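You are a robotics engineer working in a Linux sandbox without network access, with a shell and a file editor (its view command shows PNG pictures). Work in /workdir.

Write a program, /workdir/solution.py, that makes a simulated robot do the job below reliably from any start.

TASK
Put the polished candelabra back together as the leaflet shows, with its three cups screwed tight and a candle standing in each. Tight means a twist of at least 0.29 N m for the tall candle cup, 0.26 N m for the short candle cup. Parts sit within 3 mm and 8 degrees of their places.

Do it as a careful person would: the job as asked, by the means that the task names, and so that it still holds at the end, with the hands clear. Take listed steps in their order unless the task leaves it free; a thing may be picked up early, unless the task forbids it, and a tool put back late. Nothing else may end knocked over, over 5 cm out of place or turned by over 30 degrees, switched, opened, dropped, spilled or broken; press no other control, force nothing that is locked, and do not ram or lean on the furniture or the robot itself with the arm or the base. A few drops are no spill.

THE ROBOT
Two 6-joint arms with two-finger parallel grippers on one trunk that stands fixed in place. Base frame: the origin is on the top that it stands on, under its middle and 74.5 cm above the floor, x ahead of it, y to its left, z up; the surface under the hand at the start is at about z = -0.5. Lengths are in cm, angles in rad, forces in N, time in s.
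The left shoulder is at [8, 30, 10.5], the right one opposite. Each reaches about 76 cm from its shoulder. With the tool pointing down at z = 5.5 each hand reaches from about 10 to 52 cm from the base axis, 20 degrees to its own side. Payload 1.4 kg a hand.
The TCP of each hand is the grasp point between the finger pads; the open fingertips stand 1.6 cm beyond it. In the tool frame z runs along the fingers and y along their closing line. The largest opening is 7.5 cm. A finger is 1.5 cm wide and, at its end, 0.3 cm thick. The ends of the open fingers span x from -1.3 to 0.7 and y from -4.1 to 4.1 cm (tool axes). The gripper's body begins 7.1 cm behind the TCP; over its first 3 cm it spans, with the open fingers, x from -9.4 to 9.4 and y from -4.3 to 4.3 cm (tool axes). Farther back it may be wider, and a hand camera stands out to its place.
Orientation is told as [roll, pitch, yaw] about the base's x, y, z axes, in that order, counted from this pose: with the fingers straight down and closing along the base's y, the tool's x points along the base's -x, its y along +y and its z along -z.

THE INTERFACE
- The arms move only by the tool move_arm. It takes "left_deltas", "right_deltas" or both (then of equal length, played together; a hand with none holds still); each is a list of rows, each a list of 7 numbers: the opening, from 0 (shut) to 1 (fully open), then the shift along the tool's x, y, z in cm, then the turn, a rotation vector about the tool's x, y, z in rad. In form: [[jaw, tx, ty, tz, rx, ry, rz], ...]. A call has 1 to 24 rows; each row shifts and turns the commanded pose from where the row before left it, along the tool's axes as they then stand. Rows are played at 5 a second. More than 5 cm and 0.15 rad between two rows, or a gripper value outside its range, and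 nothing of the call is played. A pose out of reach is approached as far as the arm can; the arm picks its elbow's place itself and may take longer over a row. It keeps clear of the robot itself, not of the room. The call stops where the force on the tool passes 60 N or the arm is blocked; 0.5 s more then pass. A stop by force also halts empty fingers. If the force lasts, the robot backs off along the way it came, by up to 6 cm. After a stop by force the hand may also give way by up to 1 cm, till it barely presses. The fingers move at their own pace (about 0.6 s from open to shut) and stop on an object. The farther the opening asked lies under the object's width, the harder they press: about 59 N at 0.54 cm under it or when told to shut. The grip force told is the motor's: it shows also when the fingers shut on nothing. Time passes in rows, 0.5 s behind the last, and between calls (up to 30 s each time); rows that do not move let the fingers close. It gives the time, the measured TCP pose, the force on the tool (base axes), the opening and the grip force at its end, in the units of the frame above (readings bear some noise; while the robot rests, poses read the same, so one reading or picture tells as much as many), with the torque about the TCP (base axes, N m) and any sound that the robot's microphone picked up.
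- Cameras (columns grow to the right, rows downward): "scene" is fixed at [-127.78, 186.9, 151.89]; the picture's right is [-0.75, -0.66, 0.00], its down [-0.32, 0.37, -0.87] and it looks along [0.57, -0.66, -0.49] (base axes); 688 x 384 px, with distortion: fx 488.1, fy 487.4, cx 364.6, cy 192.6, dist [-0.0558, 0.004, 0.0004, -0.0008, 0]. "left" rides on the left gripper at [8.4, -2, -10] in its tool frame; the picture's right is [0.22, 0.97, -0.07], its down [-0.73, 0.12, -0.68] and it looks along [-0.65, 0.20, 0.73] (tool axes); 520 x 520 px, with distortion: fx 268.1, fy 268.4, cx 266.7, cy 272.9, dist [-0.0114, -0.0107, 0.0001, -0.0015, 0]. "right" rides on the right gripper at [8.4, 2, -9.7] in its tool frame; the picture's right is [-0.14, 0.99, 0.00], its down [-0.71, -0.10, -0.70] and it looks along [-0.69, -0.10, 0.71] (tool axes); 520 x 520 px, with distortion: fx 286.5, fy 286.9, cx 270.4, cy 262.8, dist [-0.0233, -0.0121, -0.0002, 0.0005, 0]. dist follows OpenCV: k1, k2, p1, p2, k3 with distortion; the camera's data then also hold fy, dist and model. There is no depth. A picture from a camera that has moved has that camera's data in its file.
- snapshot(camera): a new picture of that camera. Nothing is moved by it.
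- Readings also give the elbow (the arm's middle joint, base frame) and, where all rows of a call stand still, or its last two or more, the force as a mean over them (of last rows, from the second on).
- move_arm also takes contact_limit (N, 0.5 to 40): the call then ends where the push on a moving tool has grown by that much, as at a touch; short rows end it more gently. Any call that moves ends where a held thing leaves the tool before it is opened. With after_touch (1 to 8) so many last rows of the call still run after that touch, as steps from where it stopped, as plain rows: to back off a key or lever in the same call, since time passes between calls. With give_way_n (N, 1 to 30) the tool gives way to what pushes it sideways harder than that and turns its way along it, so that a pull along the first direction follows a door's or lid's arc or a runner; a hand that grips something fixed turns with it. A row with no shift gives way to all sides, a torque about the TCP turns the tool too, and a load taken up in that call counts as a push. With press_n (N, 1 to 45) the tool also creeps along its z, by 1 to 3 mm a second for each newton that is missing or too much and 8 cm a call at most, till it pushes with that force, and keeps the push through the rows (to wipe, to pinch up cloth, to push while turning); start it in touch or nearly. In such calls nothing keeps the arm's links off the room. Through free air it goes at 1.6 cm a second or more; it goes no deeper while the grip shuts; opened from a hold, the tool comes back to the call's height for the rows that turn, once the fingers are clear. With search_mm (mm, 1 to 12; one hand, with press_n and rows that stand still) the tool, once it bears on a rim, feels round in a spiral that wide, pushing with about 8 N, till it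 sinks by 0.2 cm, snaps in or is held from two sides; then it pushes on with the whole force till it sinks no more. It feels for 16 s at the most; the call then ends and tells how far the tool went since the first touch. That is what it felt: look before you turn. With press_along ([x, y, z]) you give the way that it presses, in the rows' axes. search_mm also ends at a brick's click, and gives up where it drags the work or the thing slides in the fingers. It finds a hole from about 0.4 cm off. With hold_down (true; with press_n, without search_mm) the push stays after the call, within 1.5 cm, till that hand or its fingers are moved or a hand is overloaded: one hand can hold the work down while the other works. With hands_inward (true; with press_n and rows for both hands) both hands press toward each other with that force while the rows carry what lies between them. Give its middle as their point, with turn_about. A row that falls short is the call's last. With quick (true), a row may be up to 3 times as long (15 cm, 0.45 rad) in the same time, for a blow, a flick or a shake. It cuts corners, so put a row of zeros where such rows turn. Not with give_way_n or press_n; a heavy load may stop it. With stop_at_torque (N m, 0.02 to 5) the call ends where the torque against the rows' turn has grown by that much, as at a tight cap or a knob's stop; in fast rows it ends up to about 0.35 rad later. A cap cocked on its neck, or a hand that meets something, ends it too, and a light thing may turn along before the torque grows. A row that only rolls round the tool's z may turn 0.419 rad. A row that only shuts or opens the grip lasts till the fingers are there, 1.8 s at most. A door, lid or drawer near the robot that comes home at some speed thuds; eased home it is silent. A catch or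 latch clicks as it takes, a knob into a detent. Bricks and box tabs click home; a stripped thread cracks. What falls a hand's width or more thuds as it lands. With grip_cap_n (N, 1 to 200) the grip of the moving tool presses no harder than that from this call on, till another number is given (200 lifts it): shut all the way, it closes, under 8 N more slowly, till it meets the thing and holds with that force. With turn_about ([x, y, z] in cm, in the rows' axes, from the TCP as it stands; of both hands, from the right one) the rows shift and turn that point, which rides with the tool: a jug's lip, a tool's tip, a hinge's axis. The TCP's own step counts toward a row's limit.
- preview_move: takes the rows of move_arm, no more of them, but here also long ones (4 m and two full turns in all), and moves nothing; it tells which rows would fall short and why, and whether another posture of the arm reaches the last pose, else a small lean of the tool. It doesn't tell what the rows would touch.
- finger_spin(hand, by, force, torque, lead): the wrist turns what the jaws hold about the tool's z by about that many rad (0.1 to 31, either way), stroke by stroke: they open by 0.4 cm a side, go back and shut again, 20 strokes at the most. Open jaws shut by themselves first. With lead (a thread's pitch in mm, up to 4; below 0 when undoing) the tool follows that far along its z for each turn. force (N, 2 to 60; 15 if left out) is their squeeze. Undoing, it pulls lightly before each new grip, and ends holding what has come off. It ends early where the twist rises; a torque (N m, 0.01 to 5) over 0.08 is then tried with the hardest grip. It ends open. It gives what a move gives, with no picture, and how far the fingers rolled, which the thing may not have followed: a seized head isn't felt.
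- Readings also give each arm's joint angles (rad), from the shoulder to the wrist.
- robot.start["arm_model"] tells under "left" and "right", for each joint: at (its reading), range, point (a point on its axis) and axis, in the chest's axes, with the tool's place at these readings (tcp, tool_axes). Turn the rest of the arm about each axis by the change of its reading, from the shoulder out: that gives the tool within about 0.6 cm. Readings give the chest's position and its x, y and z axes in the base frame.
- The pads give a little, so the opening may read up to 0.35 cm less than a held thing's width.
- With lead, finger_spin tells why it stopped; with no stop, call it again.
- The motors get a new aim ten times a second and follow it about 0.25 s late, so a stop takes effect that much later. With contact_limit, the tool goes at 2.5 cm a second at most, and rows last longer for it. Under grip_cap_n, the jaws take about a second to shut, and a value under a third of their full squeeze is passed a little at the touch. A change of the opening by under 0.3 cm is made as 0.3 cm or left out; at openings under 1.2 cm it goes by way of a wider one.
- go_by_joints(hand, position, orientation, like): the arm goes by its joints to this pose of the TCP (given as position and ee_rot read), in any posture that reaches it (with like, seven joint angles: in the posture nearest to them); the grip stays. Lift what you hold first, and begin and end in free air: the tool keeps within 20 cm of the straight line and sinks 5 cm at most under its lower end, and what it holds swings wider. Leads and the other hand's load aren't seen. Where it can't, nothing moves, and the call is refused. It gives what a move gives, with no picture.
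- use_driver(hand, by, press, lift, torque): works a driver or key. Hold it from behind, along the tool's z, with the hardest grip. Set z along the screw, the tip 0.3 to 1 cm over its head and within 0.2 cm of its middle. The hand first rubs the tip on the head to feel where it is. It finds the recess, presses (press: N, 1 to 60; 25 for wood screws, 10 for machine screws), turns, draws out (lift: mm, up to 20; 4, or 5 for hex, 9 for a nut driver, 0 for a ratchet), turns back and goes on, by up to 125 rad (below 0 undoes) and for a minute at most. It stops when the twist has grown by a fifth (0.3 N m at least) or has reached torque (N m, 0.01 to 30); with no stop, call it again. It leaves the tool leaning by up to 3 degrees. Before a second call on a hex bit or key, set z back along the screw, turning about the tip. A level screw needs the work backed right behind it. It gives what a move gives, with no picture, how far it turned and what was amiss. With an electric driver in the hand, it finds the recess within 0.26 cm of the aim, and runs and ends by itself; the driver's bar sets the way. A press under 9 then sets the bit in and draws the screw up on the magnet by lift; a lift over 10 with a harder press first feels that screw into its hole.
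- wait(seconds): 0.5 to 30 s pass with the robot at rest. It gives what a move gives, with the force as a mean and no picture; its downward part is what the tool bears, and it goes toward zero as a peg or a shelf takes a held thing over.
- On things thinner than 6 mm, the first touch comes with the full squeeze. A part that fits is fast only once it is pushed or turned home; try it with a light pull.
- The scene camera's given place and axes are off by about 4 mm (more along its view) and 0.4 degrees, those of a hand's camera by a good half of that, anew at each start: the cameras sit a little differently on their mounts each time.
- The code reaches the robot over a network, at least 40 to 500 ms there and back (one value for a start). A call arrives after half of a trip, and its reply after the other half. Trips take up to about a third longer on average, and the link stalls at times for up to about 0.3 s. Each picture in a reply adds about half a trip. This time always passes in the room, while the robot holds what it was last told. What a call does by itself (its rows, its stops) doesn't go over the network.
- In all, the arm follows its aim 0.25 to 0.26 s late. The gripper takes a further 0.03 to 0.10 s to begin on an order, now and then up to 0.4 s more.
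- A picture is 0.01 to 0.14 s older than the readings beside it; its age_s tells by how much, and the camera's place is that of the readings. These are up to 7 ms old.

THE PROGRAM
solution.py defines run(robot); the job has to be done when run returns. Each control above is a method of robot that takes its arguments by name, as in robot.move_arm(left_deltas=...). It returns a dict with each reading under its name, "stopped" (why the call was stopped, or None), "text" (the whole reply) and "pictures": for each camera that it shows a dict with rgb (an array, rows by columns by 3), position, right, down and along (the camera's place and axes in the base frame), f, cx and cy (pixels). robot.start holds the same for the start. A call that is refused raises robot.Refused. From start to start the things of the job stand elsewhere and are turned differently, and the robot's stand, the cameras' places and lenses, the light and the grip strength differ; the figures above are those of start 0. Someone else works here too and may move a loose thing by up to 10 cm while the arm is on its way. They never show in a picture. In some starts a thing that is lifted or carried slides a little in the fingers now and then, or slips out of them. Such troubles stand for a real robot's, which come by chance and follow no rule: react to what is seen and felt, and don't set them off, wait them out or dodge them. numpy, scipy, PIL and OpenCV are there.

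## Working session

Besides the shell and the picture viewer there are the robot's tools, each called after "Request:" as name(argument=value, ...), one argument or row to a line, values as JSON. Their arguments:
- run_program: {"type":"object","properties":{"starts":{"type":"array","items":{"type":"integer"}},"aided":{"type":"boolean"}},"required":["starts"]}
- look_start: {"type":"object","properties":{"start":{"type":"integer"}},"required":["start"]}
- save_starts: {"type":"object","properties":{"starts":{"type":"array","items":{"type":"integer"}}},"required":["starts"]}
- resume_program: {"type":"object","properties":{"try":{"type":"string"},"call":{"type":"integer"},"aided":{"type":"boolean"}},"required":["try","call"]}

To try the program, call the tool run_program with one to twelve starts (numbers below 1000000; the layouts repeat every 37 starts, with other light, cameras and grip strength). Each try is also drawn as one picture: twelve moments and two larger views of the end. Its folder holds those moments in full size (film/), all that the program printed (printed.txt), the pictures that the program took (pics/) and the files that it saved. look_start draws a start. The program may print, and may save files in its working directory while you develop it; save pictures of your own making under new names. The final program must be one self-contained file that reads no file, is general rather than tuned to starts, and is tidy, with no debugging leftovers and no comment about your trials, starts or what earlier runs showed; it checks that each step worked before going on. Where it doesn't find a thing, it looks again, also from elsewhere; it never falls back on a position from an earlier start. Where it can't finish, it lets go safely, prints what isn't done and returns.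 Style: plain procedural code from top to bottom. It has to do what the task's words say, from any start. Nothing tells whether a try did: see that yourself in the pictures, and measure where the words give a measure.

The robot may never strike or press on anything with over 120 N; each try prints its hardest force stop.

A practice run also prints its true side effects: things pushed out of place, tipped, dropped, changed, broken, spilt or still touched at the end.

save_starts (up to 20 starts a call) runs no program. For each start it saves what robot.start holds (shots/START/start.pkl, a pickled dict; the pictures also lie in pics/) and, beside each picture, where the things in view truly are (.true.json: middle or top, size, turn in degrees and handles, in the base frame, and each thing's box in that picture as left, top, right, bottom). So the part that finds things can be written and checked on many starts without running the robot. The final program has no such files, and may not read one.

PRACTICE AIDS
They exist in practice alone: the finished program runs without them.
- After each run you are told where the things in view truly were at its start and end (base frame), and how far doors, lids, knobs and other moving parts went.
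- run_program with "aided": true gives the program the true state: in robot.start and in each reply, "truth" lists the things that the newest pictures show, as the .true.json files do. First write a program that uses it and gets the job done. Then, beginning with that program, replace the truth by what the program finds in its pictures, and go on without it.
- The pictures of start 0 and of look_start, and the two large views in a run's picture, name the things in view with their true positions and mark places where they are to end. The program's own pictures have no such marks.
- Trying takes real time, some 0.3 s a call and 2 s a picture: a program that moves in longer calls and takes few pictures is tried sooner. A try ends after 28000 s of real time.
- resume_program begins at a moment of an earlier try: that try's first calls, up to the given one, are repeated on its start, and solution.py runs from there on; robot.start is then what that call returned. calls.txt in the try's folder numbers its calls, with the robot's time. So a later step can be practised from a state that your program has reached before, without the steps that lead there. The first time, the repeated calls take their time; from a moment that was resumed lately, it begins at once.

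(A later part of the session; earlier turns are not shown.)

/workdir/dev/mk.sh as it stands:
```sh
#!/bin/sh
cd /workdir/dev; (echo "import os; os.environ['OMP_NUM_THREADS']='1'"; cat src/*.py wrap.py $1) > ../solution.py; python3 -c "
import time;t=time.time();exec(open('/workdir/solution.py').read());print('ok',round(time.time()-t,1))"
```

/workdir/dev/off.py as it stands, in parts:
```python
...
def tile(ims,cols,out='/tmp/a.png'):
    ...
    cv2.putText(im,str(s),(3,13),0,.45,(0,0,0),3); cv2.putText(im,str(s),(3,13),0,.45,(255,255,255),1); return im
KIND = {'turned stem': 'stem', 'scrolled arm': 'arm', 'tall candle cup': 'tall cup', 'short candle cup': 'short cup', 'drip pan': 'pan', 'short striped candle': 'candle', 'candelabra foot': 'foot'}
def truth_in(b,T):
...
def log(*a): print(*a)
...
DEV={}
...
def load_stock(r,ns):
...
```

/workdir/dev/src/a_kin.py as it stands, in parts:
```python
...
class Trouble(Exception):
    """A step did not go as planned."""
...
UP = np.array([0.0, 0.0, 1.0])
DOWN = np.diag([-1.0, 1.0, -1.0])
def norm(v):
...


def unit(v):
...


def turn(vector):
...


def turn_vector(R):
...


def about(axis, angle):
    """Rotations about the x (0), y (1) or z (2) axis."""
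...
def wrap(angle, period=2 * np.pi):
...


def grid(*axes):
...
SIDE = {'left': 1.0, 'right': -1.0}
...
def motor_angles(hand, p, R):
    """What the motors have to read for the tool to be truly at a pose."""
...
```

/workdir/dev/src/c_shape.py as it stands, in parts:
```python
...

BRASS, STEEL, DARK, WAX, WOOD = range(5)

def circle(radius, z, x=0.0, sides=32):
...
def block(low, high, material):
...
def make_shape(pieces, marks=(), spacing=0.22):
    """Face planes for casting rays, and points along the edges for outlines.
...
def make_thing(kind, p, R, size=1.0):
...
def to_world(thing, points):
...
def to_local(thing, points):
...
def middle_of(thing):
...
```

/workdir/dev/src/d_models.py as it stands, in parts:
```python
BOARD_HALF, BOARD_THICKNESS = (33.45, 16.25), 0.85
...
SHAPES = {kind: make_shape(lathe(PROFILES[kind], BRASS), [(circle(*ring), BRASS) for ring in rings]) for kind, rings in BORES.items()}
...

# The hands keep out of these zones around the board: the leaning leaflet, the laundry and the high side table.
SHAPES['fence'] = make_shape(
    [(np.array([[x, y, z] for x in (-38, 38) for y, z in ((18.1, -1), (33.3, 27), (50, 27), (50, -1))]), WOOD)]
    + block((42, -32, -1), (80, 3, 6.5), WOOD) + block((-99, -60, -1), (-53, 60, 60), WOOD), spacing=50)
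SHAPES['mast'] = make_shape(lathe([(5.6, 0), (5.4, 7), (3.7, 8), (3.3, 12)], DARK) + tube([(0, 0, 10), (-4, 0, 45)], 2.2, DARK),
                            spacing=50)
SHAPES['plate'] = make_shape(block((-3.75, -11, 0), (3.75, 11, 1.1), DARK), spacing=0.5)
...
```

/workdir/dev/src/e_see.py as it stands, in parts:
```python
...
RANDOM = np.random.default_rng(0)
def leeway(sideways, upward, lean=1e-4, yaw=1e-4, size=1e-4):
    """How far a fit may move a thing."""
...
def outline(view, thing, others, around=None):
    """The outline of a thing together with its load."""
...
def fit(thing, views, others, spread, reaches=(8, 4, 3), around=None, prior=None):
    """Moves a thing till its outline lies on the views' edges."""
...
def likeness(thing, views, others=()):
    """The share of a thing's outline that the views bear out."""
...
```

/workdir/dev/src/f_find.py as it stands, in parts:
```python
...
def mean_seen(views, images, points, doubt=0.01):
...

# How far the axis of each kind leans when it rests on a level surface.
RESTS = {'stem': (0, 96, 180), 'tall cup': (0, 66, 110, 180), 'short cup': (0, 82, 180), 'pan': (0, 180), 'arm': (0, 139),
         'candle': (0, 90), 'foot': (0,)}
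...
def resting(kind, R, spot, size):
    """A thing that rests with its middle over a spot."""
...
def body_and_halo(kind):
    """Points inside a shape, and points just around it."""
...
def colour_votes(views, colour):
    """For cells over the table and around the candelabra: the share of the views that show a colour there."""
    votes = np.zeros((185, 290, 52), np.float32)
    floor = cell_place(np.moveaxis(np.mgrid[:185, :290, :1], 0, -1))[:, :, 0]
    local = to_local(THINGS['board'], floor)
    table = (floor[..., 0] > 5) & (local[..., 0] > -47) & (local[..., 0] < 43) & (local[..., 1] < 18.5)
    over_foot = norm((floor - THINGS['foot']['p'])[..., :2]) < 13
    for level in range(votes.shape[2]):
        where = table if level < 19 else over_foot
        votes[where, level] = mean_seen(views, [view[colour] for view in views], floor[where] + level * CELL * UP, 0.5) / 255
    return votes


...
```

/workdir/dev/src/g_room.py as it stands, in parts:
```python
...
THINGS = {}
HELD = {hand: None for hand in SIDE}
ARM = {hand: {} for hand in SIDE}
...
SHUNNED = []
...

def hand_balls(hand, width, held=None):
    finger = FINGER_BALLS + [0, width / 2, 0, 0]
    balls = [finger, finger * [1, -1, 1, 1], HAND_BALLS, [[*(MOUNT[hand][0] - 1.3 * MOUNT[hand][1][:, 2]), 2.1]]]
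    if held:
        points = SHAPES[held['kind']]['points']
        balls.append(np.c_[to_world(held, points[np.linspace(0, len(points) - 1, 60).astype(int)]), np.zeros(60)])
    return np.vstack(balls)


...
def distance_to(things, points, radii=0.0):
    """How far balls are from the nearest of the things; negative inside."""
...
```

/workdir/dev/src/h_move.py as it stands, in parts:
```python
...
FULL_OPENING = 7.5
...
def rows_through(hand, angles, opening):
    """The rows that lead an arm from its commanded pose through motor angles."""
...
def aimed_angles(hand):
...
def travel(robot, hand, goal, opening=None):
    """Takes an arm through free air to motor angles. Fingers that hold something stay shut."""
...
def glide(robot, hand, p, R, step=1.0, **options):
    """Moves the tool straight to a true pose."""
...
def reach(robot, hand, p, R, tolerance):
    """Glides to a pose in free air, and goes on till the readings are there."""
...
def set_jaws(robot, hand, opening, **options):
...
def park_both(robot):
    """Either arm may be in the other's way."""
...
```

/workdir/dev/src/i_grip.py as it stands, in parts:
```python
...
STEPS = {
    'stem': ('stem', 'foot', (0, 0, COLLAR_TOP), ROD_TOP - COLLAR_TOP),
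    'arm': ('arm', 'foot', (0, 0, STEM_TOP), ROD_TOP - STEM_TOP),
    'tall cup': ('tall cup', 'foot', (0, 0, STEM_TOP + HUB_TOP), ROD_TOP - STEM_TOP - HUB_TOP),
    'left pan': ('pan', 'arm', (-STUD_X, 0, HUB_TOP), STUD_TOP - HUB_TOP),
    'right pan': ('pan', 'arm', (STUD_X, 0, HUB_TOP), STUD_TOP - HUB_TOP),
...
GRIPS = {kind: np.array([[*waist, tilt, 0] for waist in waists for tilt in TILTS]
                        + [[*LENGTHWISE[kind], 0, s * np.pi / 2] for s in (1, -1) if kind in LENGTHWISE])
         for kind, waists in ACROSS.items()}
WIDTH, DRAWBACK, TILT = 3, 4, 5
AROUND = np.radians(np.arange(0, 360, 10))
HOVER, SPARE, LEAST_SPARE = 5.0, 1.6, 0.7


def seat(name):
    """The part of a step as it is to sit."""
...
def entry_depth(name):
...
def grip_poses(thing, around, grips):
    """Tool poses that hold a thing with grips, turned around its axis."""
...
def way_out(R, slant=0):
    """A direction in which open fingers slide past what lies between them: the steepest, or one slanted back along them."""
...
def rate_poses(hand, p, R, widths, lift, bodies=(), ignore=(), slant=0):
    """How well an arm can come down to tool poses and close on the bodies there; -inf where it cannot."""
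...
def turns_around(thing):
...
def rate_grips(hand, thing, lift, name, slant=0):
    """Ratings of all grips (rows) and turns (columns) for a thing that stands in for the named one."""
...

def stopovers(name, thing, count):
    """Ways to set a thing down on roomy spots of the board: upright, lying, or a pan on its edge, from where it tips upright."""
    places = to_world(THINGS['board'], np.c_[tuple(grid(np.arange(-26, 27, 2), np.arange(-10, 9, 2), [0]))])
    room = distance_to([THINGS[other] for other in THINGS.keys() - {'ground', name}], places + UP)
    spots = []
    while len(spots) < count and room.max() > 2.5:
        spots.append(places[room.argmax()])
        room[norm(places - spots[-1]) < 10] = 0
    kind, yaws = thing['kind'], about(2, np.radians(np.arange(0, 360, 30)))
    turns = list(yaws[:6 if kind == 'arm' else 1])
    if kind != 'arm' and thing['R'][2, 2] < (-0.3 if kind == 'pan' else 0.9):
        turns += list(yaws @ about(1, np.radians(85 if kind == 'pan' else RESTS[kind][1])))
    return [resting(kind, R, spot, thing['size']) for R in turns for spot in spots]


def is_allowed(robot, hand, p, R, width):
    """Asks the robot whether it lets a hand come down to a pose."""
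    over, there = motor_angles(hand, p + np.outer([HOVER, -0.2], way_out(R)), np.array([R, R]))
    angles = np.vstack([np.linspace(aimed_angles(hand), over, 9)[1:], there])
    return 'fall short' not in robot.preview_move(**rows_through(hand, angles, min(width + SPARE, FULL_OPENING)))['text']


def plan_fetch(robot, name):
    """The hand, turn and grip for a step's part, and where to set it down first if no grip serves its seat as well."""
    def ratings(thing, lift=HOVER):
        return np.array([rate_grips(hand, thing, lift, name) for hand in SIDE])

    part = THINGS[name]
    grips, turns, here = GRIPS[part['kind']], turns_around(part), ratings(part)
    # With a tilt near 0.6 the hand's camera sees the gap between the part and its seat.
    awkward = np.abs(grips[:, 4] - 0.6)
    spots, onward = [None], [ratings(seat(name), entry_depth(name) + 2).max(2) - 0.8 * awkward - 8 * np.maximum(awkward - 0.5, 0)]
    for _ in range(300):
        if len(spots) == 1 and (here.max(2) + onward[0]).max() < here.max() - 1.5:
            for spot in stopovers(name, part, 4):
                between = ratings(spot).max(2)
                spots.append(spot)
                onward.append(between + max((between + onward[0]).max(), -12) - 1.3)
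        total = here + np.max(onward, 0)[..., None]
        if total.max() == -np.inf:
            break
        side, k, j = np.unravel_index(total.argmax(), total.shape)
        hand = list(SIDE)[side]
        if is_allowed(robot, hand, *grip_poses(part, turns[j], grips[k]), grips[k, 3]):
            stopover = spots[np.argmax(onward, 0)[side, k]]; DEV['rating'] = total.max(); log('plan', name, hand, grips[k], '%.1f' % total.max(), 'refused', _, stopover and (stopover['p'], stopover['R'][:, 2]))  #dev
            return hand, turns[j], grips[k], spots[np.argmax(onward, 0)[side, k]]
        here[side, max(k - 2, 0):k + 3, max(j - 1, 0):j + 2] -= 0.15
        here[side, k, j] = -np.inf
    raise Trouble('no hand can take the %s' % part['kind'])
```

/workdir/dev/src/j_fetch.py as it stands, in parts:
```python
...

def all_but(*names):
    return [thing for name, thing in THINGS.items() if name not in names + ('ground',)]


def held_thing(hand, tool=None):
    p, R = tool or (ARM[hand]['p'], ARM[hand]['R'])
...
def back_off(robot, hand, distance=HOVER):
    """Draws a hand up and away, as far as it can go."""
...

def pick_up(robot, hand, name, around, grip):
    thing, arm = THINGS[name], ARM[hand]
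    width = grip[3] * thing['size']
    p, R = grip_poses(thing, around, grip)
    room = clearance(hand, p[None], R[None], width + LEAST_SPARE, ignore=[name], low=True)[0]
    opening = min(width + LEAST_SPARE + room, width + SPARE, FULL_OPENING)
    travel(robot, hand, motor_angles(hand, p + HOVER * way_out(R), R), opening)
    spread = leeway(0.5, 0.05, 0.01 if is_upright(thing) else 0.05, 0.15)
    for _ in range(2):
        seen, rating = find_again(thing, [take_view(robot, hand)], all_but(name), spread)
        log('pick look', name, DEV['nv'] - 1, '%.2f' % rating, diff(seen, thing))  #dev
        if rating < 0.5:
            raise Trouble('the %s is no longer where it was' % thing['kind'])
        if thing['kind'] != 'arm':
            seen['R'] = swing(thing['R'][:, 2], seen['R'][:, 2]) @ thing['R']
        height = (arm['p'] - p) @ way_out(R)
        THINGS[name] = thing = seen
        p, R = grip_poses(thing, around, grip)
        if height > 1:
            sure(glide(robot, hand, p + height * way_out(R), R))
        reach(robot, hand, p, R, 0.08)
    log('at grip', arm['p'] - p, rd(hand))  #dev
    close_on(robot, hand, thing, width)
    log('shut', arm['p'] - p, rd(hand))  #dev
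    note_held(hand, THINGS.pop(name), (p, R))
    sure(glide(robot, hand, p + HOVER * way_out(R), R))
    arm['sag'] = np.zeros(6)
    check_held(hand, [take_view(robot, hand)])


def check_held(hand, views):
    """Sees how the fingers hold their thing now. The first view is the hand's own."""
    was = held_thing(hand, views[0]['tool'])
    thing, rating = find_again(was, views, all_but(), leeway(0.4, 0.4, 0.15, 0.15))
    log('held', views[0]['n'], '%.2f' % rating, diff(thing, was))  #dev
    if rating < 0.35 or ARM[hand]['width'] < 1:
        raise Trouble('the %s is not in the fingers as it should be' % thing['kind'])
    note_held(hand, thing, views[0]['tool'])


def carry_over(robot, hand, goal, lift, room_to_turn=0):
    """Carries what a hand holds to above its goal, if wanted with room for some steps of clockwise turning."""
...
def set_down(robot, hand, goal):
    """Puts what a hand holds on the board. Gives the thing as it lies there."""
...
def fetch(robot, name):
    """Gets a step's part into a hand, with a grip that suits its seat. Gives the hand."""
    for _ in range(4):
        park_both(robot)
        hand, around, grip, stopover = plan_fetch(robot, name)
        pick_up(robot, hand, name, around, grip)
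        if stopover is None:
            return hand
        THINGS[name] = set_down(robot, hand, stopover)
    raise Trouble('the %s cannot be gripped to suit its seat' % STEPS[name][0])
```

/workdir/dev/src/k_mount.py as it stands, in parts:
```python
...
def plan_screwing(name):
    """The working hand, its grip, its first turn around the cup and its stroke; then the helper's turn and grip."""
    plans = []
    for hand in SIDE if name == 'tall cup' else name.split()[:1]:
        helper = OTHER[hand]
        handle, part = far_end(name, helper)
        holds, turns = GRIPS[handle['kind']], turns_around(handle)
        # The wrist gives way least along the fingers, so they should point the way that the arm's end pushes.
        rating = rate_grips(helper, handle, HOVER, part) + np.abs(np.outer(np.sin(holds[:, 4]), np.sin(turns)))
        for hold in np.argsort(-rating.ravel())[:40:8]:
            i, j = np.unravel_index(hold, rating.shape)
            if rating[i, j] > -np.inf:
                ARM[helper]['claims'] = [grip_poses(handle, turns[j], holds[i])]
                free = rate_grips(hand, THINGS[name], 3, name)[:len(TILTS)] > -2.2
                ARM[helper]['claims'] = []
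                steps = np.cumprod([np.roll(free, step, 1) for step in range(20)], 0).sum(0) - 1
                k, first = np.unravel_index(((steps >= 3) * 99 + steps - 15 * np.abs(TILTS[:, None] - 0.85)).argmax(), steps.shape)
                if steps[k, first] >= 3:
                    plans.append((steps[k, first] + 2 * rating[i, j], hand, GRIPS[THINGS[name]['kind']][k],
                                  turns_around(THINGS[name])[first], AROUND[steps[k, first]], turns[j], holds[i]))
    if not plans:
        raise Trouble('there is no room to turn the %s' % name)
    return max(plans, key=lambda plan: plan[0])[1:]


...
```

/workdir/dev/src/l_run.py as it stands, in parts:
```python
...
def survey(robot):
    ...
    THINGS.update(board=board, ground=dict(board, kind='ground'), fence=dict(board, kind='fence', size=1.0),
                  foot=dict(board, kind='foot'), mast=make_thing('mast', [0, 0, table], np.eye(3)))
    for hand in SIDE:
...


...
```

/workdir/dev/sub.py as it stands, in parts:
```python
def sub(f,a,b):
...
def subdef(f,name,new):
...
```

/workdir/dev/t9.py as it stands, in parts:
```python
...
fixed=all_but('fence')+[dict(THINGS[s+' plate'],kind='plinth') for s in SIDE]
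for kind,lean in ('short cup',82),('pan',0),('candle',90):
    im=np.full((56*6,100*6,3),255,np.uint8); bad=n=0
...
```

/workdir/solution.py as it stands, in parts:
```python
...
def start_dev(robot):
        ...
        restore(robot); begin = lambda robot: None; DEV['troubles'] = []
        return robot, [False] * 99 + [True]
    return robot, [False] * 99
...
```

View /tmp/a.png

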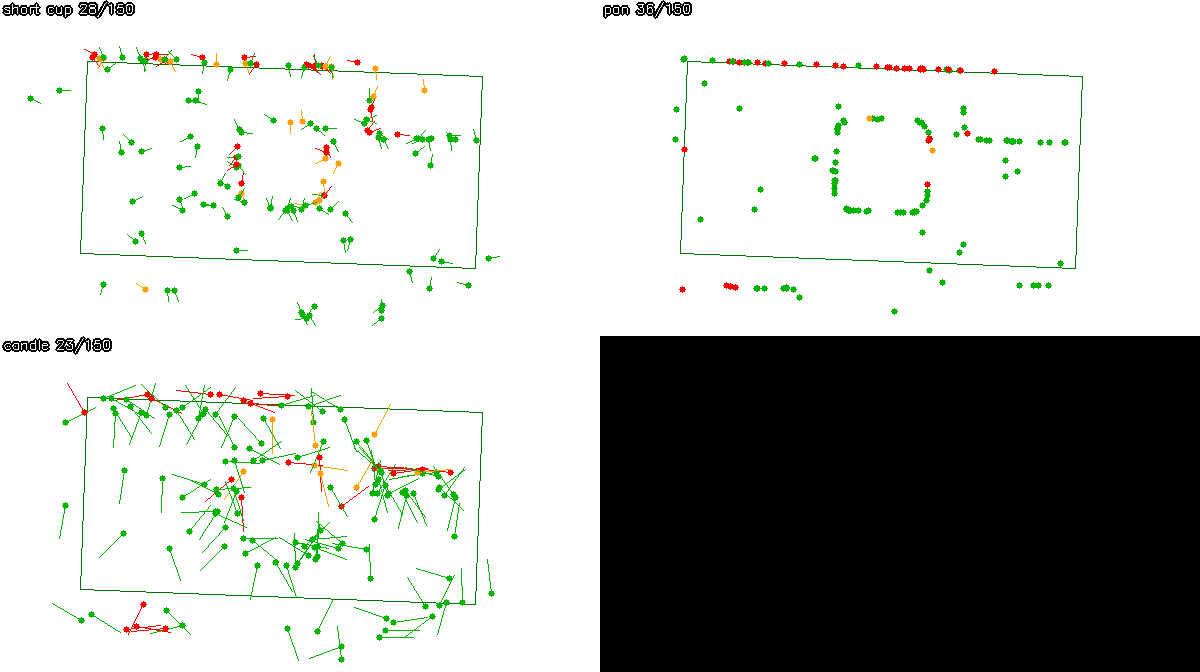

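```bash
cd /workdir/dev; cat > /tmp/e.py <<'E'
exec(open('/workdir/dev/sub.py').read())
subdef('i_grip.py','stopovers','''def stopovers(name, thing, count):
    """Ways to set a thing down on roomy spots of the board: upright, lying, or on an edge from where it tips upright."""
    places = to_world(THINGS['board'], np.c_[tuple(grid(np.arange(-26, 27, 2), np.arange(-10, 9, 2), [0]))])
    room = distance_to(all_but(name), places + UP)
    spots = []
    while len(spots) < count and room.max() > 2.5:
        spots.append(places[room.argmax()])
        room[norm(places - spots[-1]) < 10] = 0
    kind, yaws = thing['kind'], about(2, np.radians(np.arange(0, 360, 30)))
    turns = list(yaws[:6 if kind == 'arm' else 1])
    if thing['R'][2, 2] < (-0.3 if kind in ON_EDGE else 0.9):
        turns += list(yaws @ about(0, np.radians(ON_EDGE.get(kind, RESTS[kind][1]))))
    ways = [resting(kind, R, spot, thing['size']) for R in turns for spot in spots]
    return [way for way in ways if distance_to(all_but(name), to_world(way, body_and_halo(kind)[0])).min() > 0.8]
''')
sub('i_grip.py',"HOVER, SPARE, LEAST_SPARE = 5.0, 1.6, 0.7\n","ON_EDGE = {'pan': 85, 'arm': 50}\nHOVER, SPARE, LEAST_SPARE = 5.0, 1.6, 0.7\n")
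subdef('i_grip.py','is_allowed','''def is_allowed(robot, hand, path, R, opening):
    """Asks the robot whether it lets a hand go along some points."""
    first, *rest = motor_angles(hand, path, np.tile(R, (len(path), 1, 1)))
    angles = np.vstack([np.linspace(aimed_angles(hand), first, 9)[1:], *rest])
    return 'fall short' not in robot.preview_move(**rows_through(hand, angles, min(opening, FULL_OPENING)))['text']
''')
subdef('i_grip.py','plan_fetch','''def plan_fetch(robot, name):
    """The hand, turn, grip and way out for a step's part, and where to set it down first if the grip does not serve its seat."""
    def ratings(thing, lift=HOVER, slant=0):
        return np.array([rate_grips(hand, thing, lift, name, slant) for hand in SIDE])

    part = THINGS[name]
    grips, turns, steep = GRIPS[part['kind']], turns_around(part), ratings(part)
    here = np.maximum(steep, ratings(part, slant=SLANT) - 1 if steep.max() < -3 else steep)
    slants = SLANT * (here > steep)
    # With a tilt near 0.6 the hand's camera sees the gap between the part and its seat.
    awkward = np.abs(grips[:, TILT] - 0.6)
    spots, onward = [None], [ratings(seat(name), entry_depth(name) + 2).max(2) - 0.8 * awkward - 8 * np.maximum(awkward - 0.5, 0)]
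    for _ in range(300):
        if len(spots) == 1 and (here.max(2) + onward[0]).max() < here.max() - 1.5:
            for spot in stopovers(name, part, 4):
                between = ratings(spot).max(2)
                spots.append(spot)
                onward.append(between + grips[:, DRAWBACK] + max((between + onward[0]).max(), -12) - 1.3)
        total = here + np.max(onward, 0)[..., None]
        if total.max() == -np.inf:
            break
        side, k, j = np.unravel_index(total.argmax(), total.shape)
        hand, (p, R) = list(SIDE)[side], grip_poses(part, turns[j], grips[k])
        way = way_out(R, slants[side, k, j])
        if is_allowed(robot, hand, p + np.outer([HOVER, -0.2], way), R, grips[k, WIDTH] + SPARE):
            stopover = spots[np.argmax(onward, 0)[side, k]]; DEV['rating'] = total.max(); log('plan', name, hand, grips[k], '%.1f here %.1f' % (total.max(), here[side, k, j]), 'slant', slants[side, k, j], 'refused', _, stopover and (stopover['p'], stopover['R'][:, 2]))  #dev
            return hand, turns[j], grips[k], way, spots[np.argmax(onward, 0)[side, k]]
        here[side, max(k - 2, 0):k + 3, max(j - 1, 0):j + 2] -= 0.15
        here[side, k, j] = -np.inf
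    return None
''')
sub('i_grip.py',"HOVER, SPARE, LEAST_SPARE = 5.0, 1.6, 0.7\n","HOVER, SLANT, SPARE, LEAST_SPARE = 5.0, 3.0, 1.6, 0.7\n")
subdef('j_fetch.py','all_but','')
sub('g_room.py',"def hand_balls(","""def all_but(*names):
    return [thing for name, thing in THINGS.items() if name not in names + ('ground',)]


def hand_balls(""")
sub('j_fetch.py',"def pick_up(robot, hand, name, around, grip):","def pick_up(robot, hand, name, around, grip, way):")
s=open('/workdir/dev/src/j_fetch.py').read(); i=s.index('def pick_up'); j=s.index('def check_held')
s=s[:i]+s[i:j].replace('way_out(R)','way').replace('grip[3]','grip[WIDTH]')+s[j:]; open('/workdir/dev/src/j_fetch.py','w').write(s)
s=open('/workdir/dev/src/k_mount.py').read()
s=s.replace('grip[3]','grip[WIDTH]').replace('holds[:, 4]','holds[:, TILT]').replace('grip[4]','grip[TILT]').replace('hold[4]','hold[TILT]'); open('/workdir/dev/src/k_mount.py','w').write(s)
subdef('j_fetch.py','fetch','''def plan_nudge(robot, name):
    """A hand, its rotation and its path, to push a thing with shut fingertips to where there is more room."""
    thing, count = THINGS[name], 60000
    body = to_world(thing, body_and_halo(thing['kind'])[0])
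    pushes = about(2, AROUND)[..., 0] * 4
    moved = body + np.array([0.25, 0.5, 1])[:, None, None, None] * pushes[:, None]
    room = np.minimum(distance_to(all_but(name), moved + np.outer([0, 6], UP)[:, None, None, None]).min(-1), 4).mean((0, 1))
    room -= 0.15 * np.maximum(np.abs(to_local(THINGS['board'], moved[-1].mean(1))[:, :2]) - BOARD_HALF + 8, 0).sum(1)
    k = RANDOM.choice(np.argsort(-room)[:16], count)
    tips = body[RANDOM.integers(len(body), size=count)] - RANDOM.uniform(0.1, 0.8, (count, 1)) * pushes[k]
    R = about(2, RANDOM.uniform(0, 2 * np.pi, count)) @ turn(RANDOM.normal(size=(count, 3)) * [0.3, 0.5, 0]) @ DOWN
    near = np.nonzero(np.abs(distance_to([thing], tips) - 0.6) < 0.35)[0][:6000]
    k, p, R = k[near], (tips - 1.3 * R[..., 2])[near], R[near]
    liking = 3 * room[k] - np.abs(np.cross(tips[near] - body.mean(0), unit(pushes[k]))) @ [1.5, 1.5, 0.7]
    rating = liking + [np.minimum(rate_poses(hand, p, R, -0.5, HOVER, [thing], [name], SLANT),
                                  rate_poses(hand, p + pushes[k], R, -0.5, HOVER, [], [name], SLANT)) for hand in SIDE]
    for side, i in zip(*np.unravel_index(np.argsort(-rating.ravel())[:40], rating.shape)):
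        hand, lift = list(SIDE)[side], HOVER * way_out(R[i], SLANT)
        path = p[i] + [lift, 0 * lift, pushes[k[i]], pushes[k[i]] + lift]
        if rating[side, i] > -np.inf and is_allowed(robot, hand, path, R[i], 0):
            log('nudge', name, hand, '%.1f' % rating[side, i], tips[near][i] - middle_of(thing), pushes[k[i]], R[i][:, 2])  #dev
            return hand, R[i], path
    raise Trouble('no hand can get at the %s' % thing['kind'])


def nudge(robot, name):
    hand, R, path = plan_nudge(robot, name)
    travel(robot, hand, motor_angles(hand, path[0], R), 0.0)
    reach(robot, hand, 0.4 * path[0] + 0.6 * path[1], R, 0.1)
    SHUNNED.append((hand, path[1], R))
    for p in path[1:3]:
        glide(robot, hand, p, R, 0.3, contact_limit=15)
    glide(robot, hand, ARM[hand]['p'] + path[3] - path[2], R)


def fetch(robot, name):
    """Gets a step's part into a hand, with a grip that suits its seat. Gives the hand."""
    for _ in range(4):
        park_both(robot)
        plan = plan_fetch(robot, name)
        if plan is None:
            nudge(robot, name)
            raise Trouble('the %s had to be pushed free' % STEPS[name][0])
        hand, around, grip, way, stopover = plan
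        pick_up(robot, hand, name, around, grip, way)
        if stopover is None:
            return hand
        THINGS[name] = set_down(robot, hand, stopover)
    raise Trouble('the %s cannot be gripped to suit its seat' % STEPS[name][0])
''')
sub('/workdir/dev/t9.py',"        pass;","""        N=None
        if r==-np.inf:
            try: N=plan_nudge(None,'x'); tp=N[2][1:3]+1.3*N[1][:,2]; cv2.arrowedLine(im,px(tp[0]),px(tp[1]),(255,0,0),1,tipLength=.2)
            except Trouble: print('NO NUDGE')
        pass;""")
sub('/workdir/dev/t9.py',"rng=np","is_allowed=lambda *a:True; log=lambda *a:0\nrng=np")
sub('/workdir/dev/t9.py',",('pan',0),",",")
E
python3 /tmp/e.py; time OMP_NUM_THREADS=1 python3 t9.py | uniq -c
```

```text
      1 short cup 28 150
      1 candle 15 150
real	2m17.302s
user	2m16.726s
sys	0m0.515s
```

View /tmp/a.png

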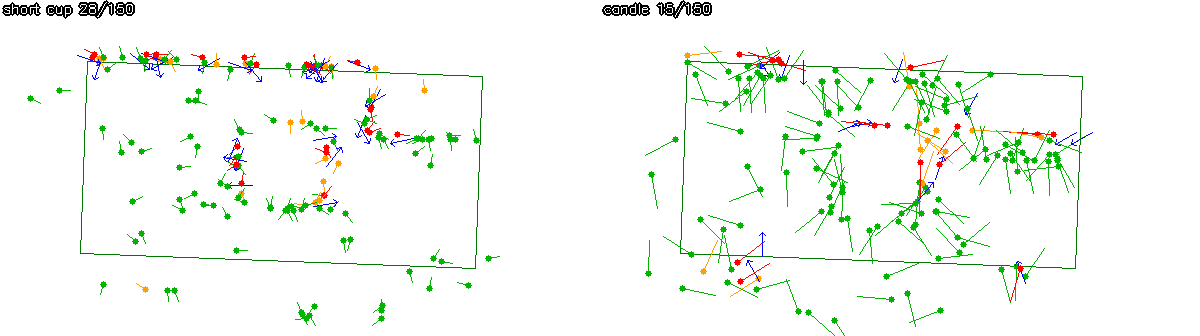

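```bash
cd /workdir/dev; cat > /tmp/q.py <<'E'
exec(open('/workdir/dev/off.py').read())
ims=[]
for r in ['021_start%d'%k for k in range(12)]+['022_start%d'%k for k in (12,13,14)]:
    V,T=load_stock(r,list(range(16))); board=THINGS['board']
    x, z = np.mgrid[-45:45.1, 0:5]
    points = board['p'] + np.stack([x, 19 + 0.53*z, z], -1) @ board['R'].T
    paper = mean_seen(V, [(view['brassy']<45).astype(np.uint8) for view in V], points).mean(1)
    A={t['name']:t for v in V for t in v['truth'] or []}; b=A['green project board']; G=about(2,np.radians(b['yaw']))
    print(r,x[ndimage.uniform_filter1d(paper, 43,mode='constant').argmax(), 0],''.join('%d'%min(9,p*10) for p in paper[::2]),[(n[:18],((np.array(t['centre'])-b['centre'])@G)[:2].round(0).tolist(),np.round(t['size']).tolist()) for n,t in A.items() if n not in KIND and 'board' not in n])
E
OMP_NUM_THREADS=1 python3 /tmp/q.py | sed 's/\.0\b//g; s/candelabra //; s/, \[42, 19, 26\]//'
```

```text
Traceback (most recent call last):
  File "/tmp/q.py", line 9, in <module>
    print(r,x[ndimage.uniform_filter1d(paper, 43,mode='constant').argmax(), 0],''.join('%d'%min(9,p*10) for p in paper[::2]),[(n[:18],((np.array(t['centre'])-b['centre'])@G)[:2].round(0).tolist(),np.round(t['size']).tolist()) for n,t in A.items() if n not in KIND and 'board' not in n])
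                                                                                                                                                                                                             ~^^^^^^^^
KeyError: 'size'
```

```bash
cd /workdir/dev; sed -i "s/np.round(t\['size'\])/np.round(t.get('size',0))/" /tmp/q.py; OMP_NUM_THREADS=1 python3 /tmp/q.py | sed 's/\.0\b//g; s/candelabra //; s/, \[42, 19, 26\]//'
```

```text
021_start0 0 3455667654449999878999999673365799445556666766 [('tumbler', [-72, -7], [7, 7, 10]), ('leaflet', [-0, 28]), ('yellow t-shirt', [58, -10], 0)]
021_start1 -1 2346655666669999848999996553375994344444455665 [('tumbler', [-72, -7], [8, 8, 10]), ('leaflet', [-1, 28]), ('yellow t-shirt', [58, -10], 0), ('citrus press lever', [-78, 10], 0)]
021_start2 -16 0135566555545999882677777563146687001213432212 [('leaflet', [0, 29]), ('tumbler', [-72, -7], [8, 8, 10]), ('yellow t-shirt', [58, -10], 0)]
021_start3 13 3333433333233343325999977999999574355688554446 [('tumbler', [-72, -6], [8, 8, 10]), ('leaflet', [12, 28]), ('yellow t-shirt', [58, -10], 0)]
021_start4 0 1123555543349999979999999673255899132354445655 [('leaflet', [0, 28]), ('yellow t-shirt', [58, -10], 0)]
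021_start5 0 0011133334219999978999999673255899354443234555 [('tumbler', [-75, -3], [8, 8, 10]), ('leaflet', [0, 28]), ('citrus press', [-78, 17], [15, 20, 31]), ('yellow t-shirt', [58, -10], 0), ('citrus press lever', [-78, 11], 0)]
021_start6 0 0012223444448999987999999793345599453343345455 [('tumbler', [-72, -7], [7, 7, 11]), ('leaflet', [-0, 28]), ('citrus press', [-78, 16], [15, 20, 30]), ('yellow t-shirt', [58, -9], 0)]
021_start7 -2 2557766666569999877999995932356994444444565567 [('tumbler', [-78, -5], [7, 7, 10]), ('citrus press', [-78, 17], [16, 21, 32]), ('leaflet', [-2, 28]), ('yellow t-shirt', [58, -10], 0), ('citrus press lever', [-78, 10], 0)]
021_start8 -1 1333333333339999749999996653365884453344666666 [('tumbler', [-65, -5], [8, 8, 10]), ('citrus press', [-76, 13], [14, 18, 28]), ('leaflet', [-1, 29]), ('yellow t-shirt', [58, -10], 0), ('citrus press lever', [-81, 9], 0)]
021_start9 0 2023556765559999878999999573255799235344544456 [('tumbler', [-72, -7], [7, 7, 10]), ('leaflet', [-0, 28]), ('yellow t-shirt', [58, -10], 0)]
021_start10 -3 1223555555599999379999957323859901224344433545 [('tumbler', [-72, -6], [7, 7, 10]), ('leaflet', [-3, 28]), ('citrus press', [-78, 18], [16, 20, 32]), ('yellow t-shirt', [58, -10], 0), ('citrus press lever', [-78, 11], 0)]
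021_start11 0 1133555555547999977899999593245599244554667667 [('tumbler', [-72, -7], [7, 7, 10]), ('leaflet', [-0, 28]), ('yellow t-shirt', [58, -10], 0)]
022_start12 -2 1223333444499998699999975523759971234344443445 [('tumbler', [-72, -7], [7, 7, 11]), ('leaflet', [-3, 28]), ('citrus press', [-78, 17], [16, 21, 32]), ('yellow t-shirt', [58, -9], 0)]
022_start13 -20 3356687766599997389999964411839981121344445666 [('leaflet', [-2, 28]), ('tumbler', [-72, -7], [7, 7, 11]), ('yellow t-shirt', [58, -9], 0)]
022_start14 0 2455544455558999977899999593345599453453444555 [('tumbler', [-72, -7], [7, 7, 10]), ('leaflet', [-0, 28]), ('yellow t-shirt', [58, -9], 0)]
```

```bash
cd /workdir/dev; cat > /tmp/q.py <<'E'
exec(open('/workdir/dev/off.py').read())
ims=[]
SHAPES['leaflet'] = make_shape([(np.array([[x, y, z] for x in (-21, 21) for y, z in ((0, 0), (14.1, 26.4), (19.3, 0))]), WAX)], spacing=1.0)
for r in ['021_start%d'%k for k in range(12)]+['022_start%d'%k for k in (12,13,14)]:
    V,T=load_stock(r,list(range(16))); board=THINGS['board']; t0=time.time()
    C=[fit(make_thing('leaflet',board['p']+board['R']@[x,18.6,-BOARD_THICKNESS],board['R']),V,[],leeway(1,0.05,0.01,yaw=0.02),(10,5,3)) for x in range(-15,16,3)]
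    L=[likeness(c,V) for c in C]; c=C[np.argmax(L)]
    A={t['name']:t for v in V for t in v['truth'] or []}; b=A['green project board']; G=about(2,np.radians(b['yaw'])); t=A['candelabra leaflet']
    print(r,(c['p']-board['p'])@board['R'],np.degrees(turn_vector(board['R'].T@c['R'])).round(1),((np.array(t['centre'])-b['centre'])@G)[:2]-[0,9.65],t['yaw']-b['yaw'],'%.2f %.2f %.1fs'%(max(L),np.median(L),time.time()-t0))
    if len(ims)<4:
        for v in V[5],V[13]:
            im=v['rgb'][:,:,::-1].copy()
            for p in outline(v,c,[])['pixels']: cv2.circle(im,(int(p[0]),int(p[1])),1,(255,0,255),-1)
            ims.append(im)
tile(ims[:2],2)
E
OMP_NUM_THREADS=1 python3 /tmp/q.py
```

```text
021_start0 [ 0.13 18.69 -0.43] [-1.  -0.4 -0.2] [-0.07 18.38] 0.0 0.76 0.50 0.5s
021_start1 [-0.52 18.93 -0.29] [-1.5 -0.1 -0.5] [-0.52 18.8 ] 0.0 0.84 0.47 0.5s
021_start2 [ 0.98 19.27  0.01] [-3.   0.4  1.5] [ 0.34 19.38] 1.0 0.79 0.45 0.4s
021_start3 [12.15 18.86 -0.38] [-1.9 -0.5 -0.3] [12.31 18.73] 0.0 0.75 0.39 0.5s
021_start4 [ 0.06 18.63 -0.38] [-0.7 -0.2 -0.1] [ 0.02 18.37] 0.0 0.76 0.46 0.5s
021_start5 [-0.04 18.52 -0.27] [-2.1 -0.2 -0.2] [ 0.11 18.36] 0.0 0.86 0.52 0.5s
021_start6 [ 0.31 18.5  -0.1 ] [-2.1  0.4  0.2] [-0.19 18.45] 0.0 0.84 0.44 0.5s
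021_start7 [-1.49 18.8  -0.36] [-2.   0.3  0.3] [-1.54 18.59] 0.0 0.72 0.48 0.5s
021_start8 [-0.54 18.98 -0.27] [-1.6 -0.1  1.6] [-0.61 18.91] 2.0 0.79 0.55 0.5s
021_start9 [ 0.08 18.54 -0.31] [-1.6 -0.2 -0.2] [-0.04 18.5 ] 0.0 0.79 0.53 0.5s
021_start10 [-3.04 18.84 -0.34] [-1.6  0.1 -0.8] [-2.77 18.7 ] -1.0 0.87 0.50 0.5s
021_start11 [ 0.66 18.77 -0.42] [-1.  -0.2 -0.2] [-0.17 18.48] 0.0 0.68 0.37 0.5s
022_start12 [-2.34 18.82 -0.51] [-1.3 -0.5 -0.7] [-2.51 18.59] 0.0 0.78 0.51 0.5s
022_start13 [-2.36 18.25 -0.39] [-1.1  0.2 -1. ] [-2.49 18.07] -1.0 0.80 0.54 0.5s
022_start14 [ 0.35 18.67 -0.02] [-3.4  0.3 -0.2] [-0.28 18.64] 0.0 0.77 0.54 0.5s
```

View /tmp/a.png

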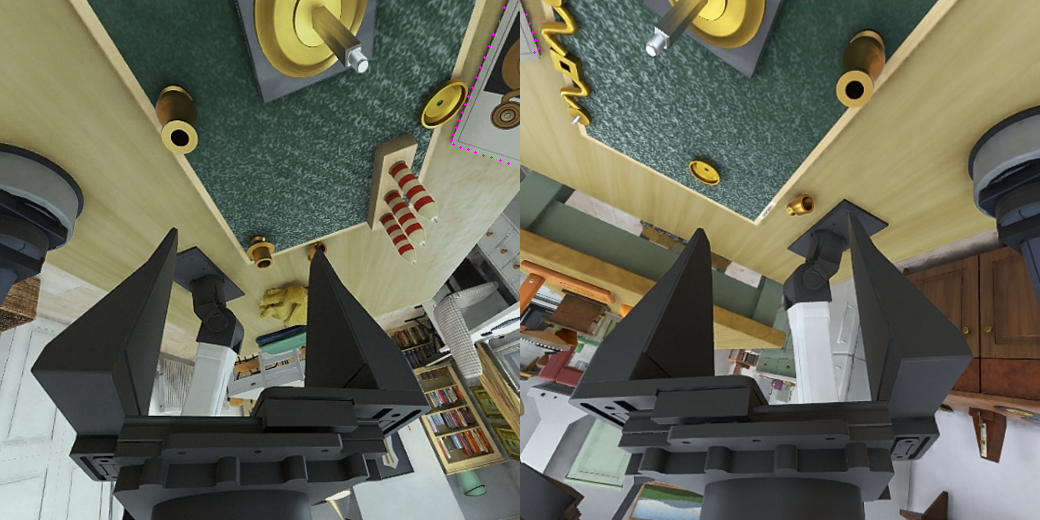

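```bash
cd /workdir/dev; cat > /tmp/e.py <<'E'
exec(open('/workdir/dev/sub.py').read())
sub('c_shape.py','BRASS, STEEL, DARK, WAX, WOOD = range(5)','BRASS, STEEL, DARK, WAX, WOOD, PAPER = range(6)')
sub('d_models.py','''
# The hands keep out of these zones around the board: the leaning leaflet, the laundry and the high side table.
SHAPES['fence'] = make_shape(
    [(np.array([[x, y, z] for x in (-38, 38) for y, z in ((18.1, -1), (33.3, 27), (50, 27), (50, -1))]), WOOD)]
    + block((42, -32, -1), (80, 3, 6.5), WOOD) + block((-99, -60, -1), (-53, 60, 60), WOOD), spacing=50)
''','''SHAPES['leaflet'] = make_shape(
    [(np.array([[x, y, z] for x in (-21, 21) for y, z in ((0, 0), (15.1, 26.4), (19.3, 0))]), PAPER)], spacing=1.0)

# The hands keep out of these zones beside the board, where other things lie and stand.
SHAPES['fence'] = make_shape(block((42, -32, -1), (80, 3, 6.5), WOOD) + block((-99, -60, -1), (-53, 60, 60), WOOD), spacing=50)
''')
sub('f_find.py','''# How far the axis of each kind''','''def find_leaflet(views, board):
    tries = [make_thing('leaflet', to_world(board, [x, BOARD_HALF[1] + 2.2, -BOARD_THICKNESS]), board['R']) for x in range(-18, 19, 2)]
    return max((fit(guess, views, [], leeway(1, 0.02, yaw=0.02), (10, 5, 3)) for guess in tries),
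               key=lambda leaflet: likeness(leaflet, views))


# How far the axis of each kind''')
sub('f_find.py','''np.zeros((185, 290, 52), np.float32)''','np.zeros((200, 290, 52), np.float32)')
sub('f_find.py','np.mgrid[:185, :290, :1]','np.mgrid[:200, :290, :1]')
sub('f_find.py',"""(local[..., 1] < 18.5)
""","""(local[..., 1] < 28)
    table &= distance_to([THINGS['leaflet']], floor + 2 * UP) > 0.3
""")
sub('l_run.py',"""                  foot=dict(board, kind='foot'), mast""","""                  foot=dict(board, kind='foot'), leaflet=find_leaflet(views, board), mast""")
E
python3 /tmp/e.py; sed -i "s/THINGS\['fence'\] *= *dict(THINGS\['board'\], *kind='fence', *size=1.0)/&; THINGS['leaflet']=make_thing('leaflet',THINGS['board']['p']+THINGS['board']['R']@[0,18.4,-.85],THINGS['board']['R'])/" off.py wrap.py; cat > /tmp/q.py <<'E'
exec(open('/workdir/dev/off.py').read())
for r in ['021_start%d'%k for k in range(12)]+['022_start%d'%k for k in (12,13,14)]:
    V,T=load_stock(r,list(range(16))); board=THINGS['board']; c=find_leaflet(V,board)
    A={t['name']:t for v in V for t in v['truth'] or []}; b=A['green project board']; G=about(2,np.radians(b['yaw'])); t=A['candelabra leaflet']
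    print(((c['p']-board['p'])@board['R'])[:2]-(((np.array(t['centre'])-b['centre'])@G)[:2]-[0,9.65]),'%.2f'%likeness(c,V),end='; ')
E
OMP_NUM_THREADS=1 python3 /tmp/q.py; echo; OMP_NUM_THREADS=1 python3 t7.py /tmp/a.png 022_start37009:262 022_start37009:406 022_start37009:597 022_start37009:631 022_start37009:666 022_start37005:152 022_start37005:186 022_start37005:220 2>&1 | cut -c1-250
```

```text
[0.07 0.61] 0.70; [0.05 0.42] 0.72; [0.27 0.72] 0.58; [0.11 0.46] 0.68; [-0.13  0.43] 0.63; [-0.28  0.54] 0.72; [0.59 0.55] 0.65; [0.11 0.63] 0.65; [0.08 0.36] 0.73; [-0.15  0.38] 0.68; [-0.12  0.47] 0.69; [0.68 0.65] 0.62; [0.3  0.44] 0.71; [0.28 0.42] 0.72; [0.47 0.62] 0.60; 
37009 262 16 11s [] [] 
37009 406 16 6s [] [] 
37009 597 16 8s ['pan anyhow 0.70'] [] {'left pan'}
37009 631 16 4s [] [] 
37009 666 16 4s [] [] 
37005 152 16 11s [] [] 
37005 186 16 12s [] [] 
37005 220 15 17s ['short cup anyhow 0.70'] [] 
['205132', '127616']
```

```bash
cd /workdir/dev; cat > /tmp/e.py <<'E'
exec(open('/workdir/dev/sub.py').read())
sub('d_models.py','((0, 0), (15.1, 26.4), (19.3, 0))','((0, 0.45), (15.0, 26.6), (19.3, 0))')
sub('/workdir/dev/wrap.py',"[False] * 99 + [True]","[False] * 99 + [not FRESH]")
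E
python3 /tmp/e.py; OMP_NUM_THREADS=1 python3 /tmp/q.py; cat > main.py <<'E'
FRESH = True
START = int(os.getcwd().split('start')[-1].split('_')[0] if 'start' in os.getcwd() else 0)
if START // 1000 == 37:
    DROPR = np.random.default_rng(START); DROPPED = {n: DROPR.choice(['pick_up', 'sweep', 'sweep', 'line_up']) for n in STEPS}
    if START % 2: DROPPED['left pan'] = 'flip'
    def dropping(fn):
        f = globals()[fn]
        def g(robot, hand, *a):
            how = DROPPED.get(DEV['tag']); due = (how == fn or (how, fn) == ('flip', 'pick_up')) and DEV['tag'] not in DEV['done'] and (fn != 'sweep' or HELD[hand])
            if due and fn == 'sweep': a = [aimed_angles(hand) + DROPR.uniform(0.1, 0.8) * (a[0] - aimed_angles(hand))]
            r = f(robot, hand, *a)
            if due:
                DEV['done'].append(DEV['tag']); log('DROP', how, middle_of(held_thing(hand)))
                for spot in stopovers(None, dict(held_thing(hand), R=about(0, 3.1)), 3)[3:] if how == 'flip' else ():
                    try: carry_over(robot, hand, dict(spot, R=spot['R'] @ about(0, 0.6)), 1.0); break
                    except Trouble: pass
                set_jaws(robot, hand, min(7.5, ARM[hand]['width'] + 0.9)); time.sleep(1)
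                if how == 'flip': back_off(robot, hand)
                set_jaws(robot, hand, 0.0); raise Trouble('dropped')
            return r
        globals()[fn] = g
    for fn in 'pick_up', 'sweep', 'line_up': dropping(fn)
    def screw_tight(robot, name): pass
    def dev_trouble(trouble, f=dev_trouble): f(trouble); return DEV['troubles'].count(DEV['tag']) >= 5 or DEV['clock'] > 3300
E
./mk.sh main.py
```

```text
[0.15 0.2 ] 0.81; [0.01 0.15] 0.85; [0.62 0.1 ] 0.66; [-0.12  0.13] 0.75; [0.03 0.21] 0.76; [-0.13  0.21] 0.85; [0.57 0.23] 0.80; [0.05 0.2 ] 0.76; [0.09 0.12] 0.80; [0.09 0.03] 0.81; [-0.28  0.14] 0.87; [-0.03  0.34] 0.67; [0.13 0.11] 0.79; [0.12 0.13] 0.82; [0.59 0.26] 0.72; ok 0.4
Traceback (most recent call last):
  File "/tmp/e.py", line 3, in <module>
    sub('/workdir/dev/wrap.py',"[False] * 99 + [True]","[False] * 99 + [not FRESH]")
    ~~~^^^^^^^^^^^^^^^^^^^^^^^^^^^^^^^^^^^^^^^^^^^^^^^^^^^^^^^^^^^^^^^^^^^^^^^^^^^^^
  File "<string>", line 3, in sub
AssertionError: ('/workdir/dev/wrap.py', '[False] * 99 + [True]', 0)
```

Request:
resume_program(
  try="022_start37005",
  call=152,
  aided=true,
)

```text
start 37005: the program crashed; ended at 300 s after 0 calls; force stops 0; side effects: cand arm was dropped, not set down; picture: runs/023_start37005/film.png
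truly, at the start (base frame, cm): turned stem middle [20.7, 5.4, 3.3], turned -130.0 degrees; scrolled arm middle [45.7, 13.7, 1.6], turned -57.0 degrees; short striped candle middle [44.6, -26.4, 6.1], turned -24.0 degrees; drip pan middle [32.5, 9.9, 1.0], turned -128.0 degrees; short striped candle middle [44.5, -31.6, 6.1], turned 138.0 degrees; drip pan middle [41.2, -18.1, 1.0], turned 166.0 degrees; short striped candle middle [44.4, -36.9, 6.1], turned 172.0 degrees; tall candle cup middle [25.7, 1.0, 3.0], turned -85.0 degrees; short candle cup middle [18.1, 18.9, 1.2], turned 60.0 degrees; short candle cup middle [24.6, -13.3, 1.8], turned -5.0 degrees; green project board middle [35.5, -7.1, 1.1], turned -91.0 degrees; candelabra foot middle [35.5, -7.1, 6.0], turned -91.0 degrees; candelabra leaflet middle [63.5, -7.7, 12.8], turned -91.0 degrees; tumbler middle [33.8, 68.1, 21.5], turned 140.0 degrees; yellow t-shirt middle [24.3, -64.9, 1.7], its own corners (two of the hem, then the upper outer ends) [[19.3, -67.1, -0.1], [24.8, -64.3, -0.3], [27.5, -71.1, -0.3], [20.2, -53.3, -0.3]], the middle of its top edge [29.0, -61.4, -0.3], 22% lying open
truly, at the end (base frame, cm): turned stem middle [35.4, -7.1, 6.3], turned -140.0 degrees; scrolled arm middle [30.2, 8.4, 1.5], turned 177.0 degrees; short striped candle middle [44.6, -26.4, 6.1], turned -24.0 degrees; drip pan middle [33.6, 12.5, 1.0], turned -128.0 degrees; short striped candle middle [44.5, -31.6, 6.1], turned 138.0 degrees; drip pan middle [41.2, -18.1, 1.0], turned 166.0 degrees; short striped candle middle [44.4, -36.9, 6.1], turned 172.0 degrees; tall candle cup middle [25.7, 1.0, 3.0], turned -85.0 degrees; short candle cup middle [18.1, 18.9, 1.2], turned 60.0 degrees; short candle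 cup middle [24.6, -13.3, 1.8], turned -5.0 degrees; tumbler middle [33.8, 68.1, 21.5], turned 140.0 degrees
Traceback (most recent call last):
  File "solution.py", line 2083, in <module>
    def dev_trouble(trouble, f=dev_trouble): f(trouble); return DEV['troubles'].count(DEV['tag']) >= 5 or DEV['clock'] > 3300
                               ^^^^^^^^^^^
NameError: name 'dev_trouble' is not defined
```

Request:
resume_program(
  try="022_start37000",
  call=615,
  aided=true,
)

```text
start 37000: the program crashed; ended at 959 s after 0 calls; force stops 0; side effects: none; picture: runs/024_start37000/film.png
truly, at the start (base frame, cm): turned stem middle [19.9, 1.2, 3.2], turned -64.0 degrees; scrolled arm middle [48.1, 20.7, 1.5], turned -94.0 degrees; short striped candle middle [41.3, -16.0, 6.0], turned -115.0 degrees; drip pan middle [30.3, 27.2, 0.9], turned 72.0 degrees; short striped candle middle [41.1, -21.1, 6.0], turned -28.0 degrees; drip pan middle [46.5, -10.6, 0.9], turned 120.0 degrees; short striped candle middle [40.8, -26.3, 6.0], turned -98.0 degrees; tall candle cup middle [19.8, -22.2, 2.9], turned -26.0 degrees; short candle cup middle [15.3, 25.0, 0.9], turned -20.0 degrees; short candle cup middle [28.6, -32.3, 0.9], turned 149.0 degrees; green project board middle [32.9, 3.3, 1.1], turned -93.0 degrees; candelabra foot middle [32.9, 3.3, 5.9], turned -93.0 degrees; candelabra leaflet middle [60.9, 1.9, 12.8], turned -93.0 degrees; yellow t-shirt middle [20.2, -54.2, 1.7], its own corners (two of the hem, then the upper outer ends) [[15.1, -56.3, -0.2], [20.7, -53.6, -0.3], [23.2, -60.5, -0.4], [16.4, -42.5, -0.3]], the middle of its top edge [25.0, -50.9, -0.3], 22% lying open
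truly, at the end (base frame, cm): turned stem middle [32.9, 3.3, 6.2], turned -86.0 degrees; scrolled arm middle [32.9, 3.3, 10.2], turned -93.0 degrees; short striped candle middle [41.4, -16.0, 6.0], turned -115.0 degrees; drip pan middle [33.3, 11.5, 10.7], turned 30.0 degrees; short striped candle middle [41.1, -21.1, 6.0], turned -28.0 degrees; drip pan middle [32.5, -5.1, 10.7], turned 127.0 degrees; short striped candle middle [40.8, -26.3, 6.0], turned -98.0 degrees; tall candle cup middle [32.9, 3.3, 13.0], turned -62.0 degrees; short candle cup middle [28.6, -32.3, 0.9], turned 149.0 degrees
Traceback (most recent call last):
  File "solution.py", line 2083, in <module>
    def dev_trouble(trouble, f=dev_trouble): f(trouble); return DEV['troubles'].count(DEV['tag']) >= 5 or DEV['clock'] > 3300
                               ^^^^^^^^^^^
NameError: name 'dev_trouble' is not defined
```

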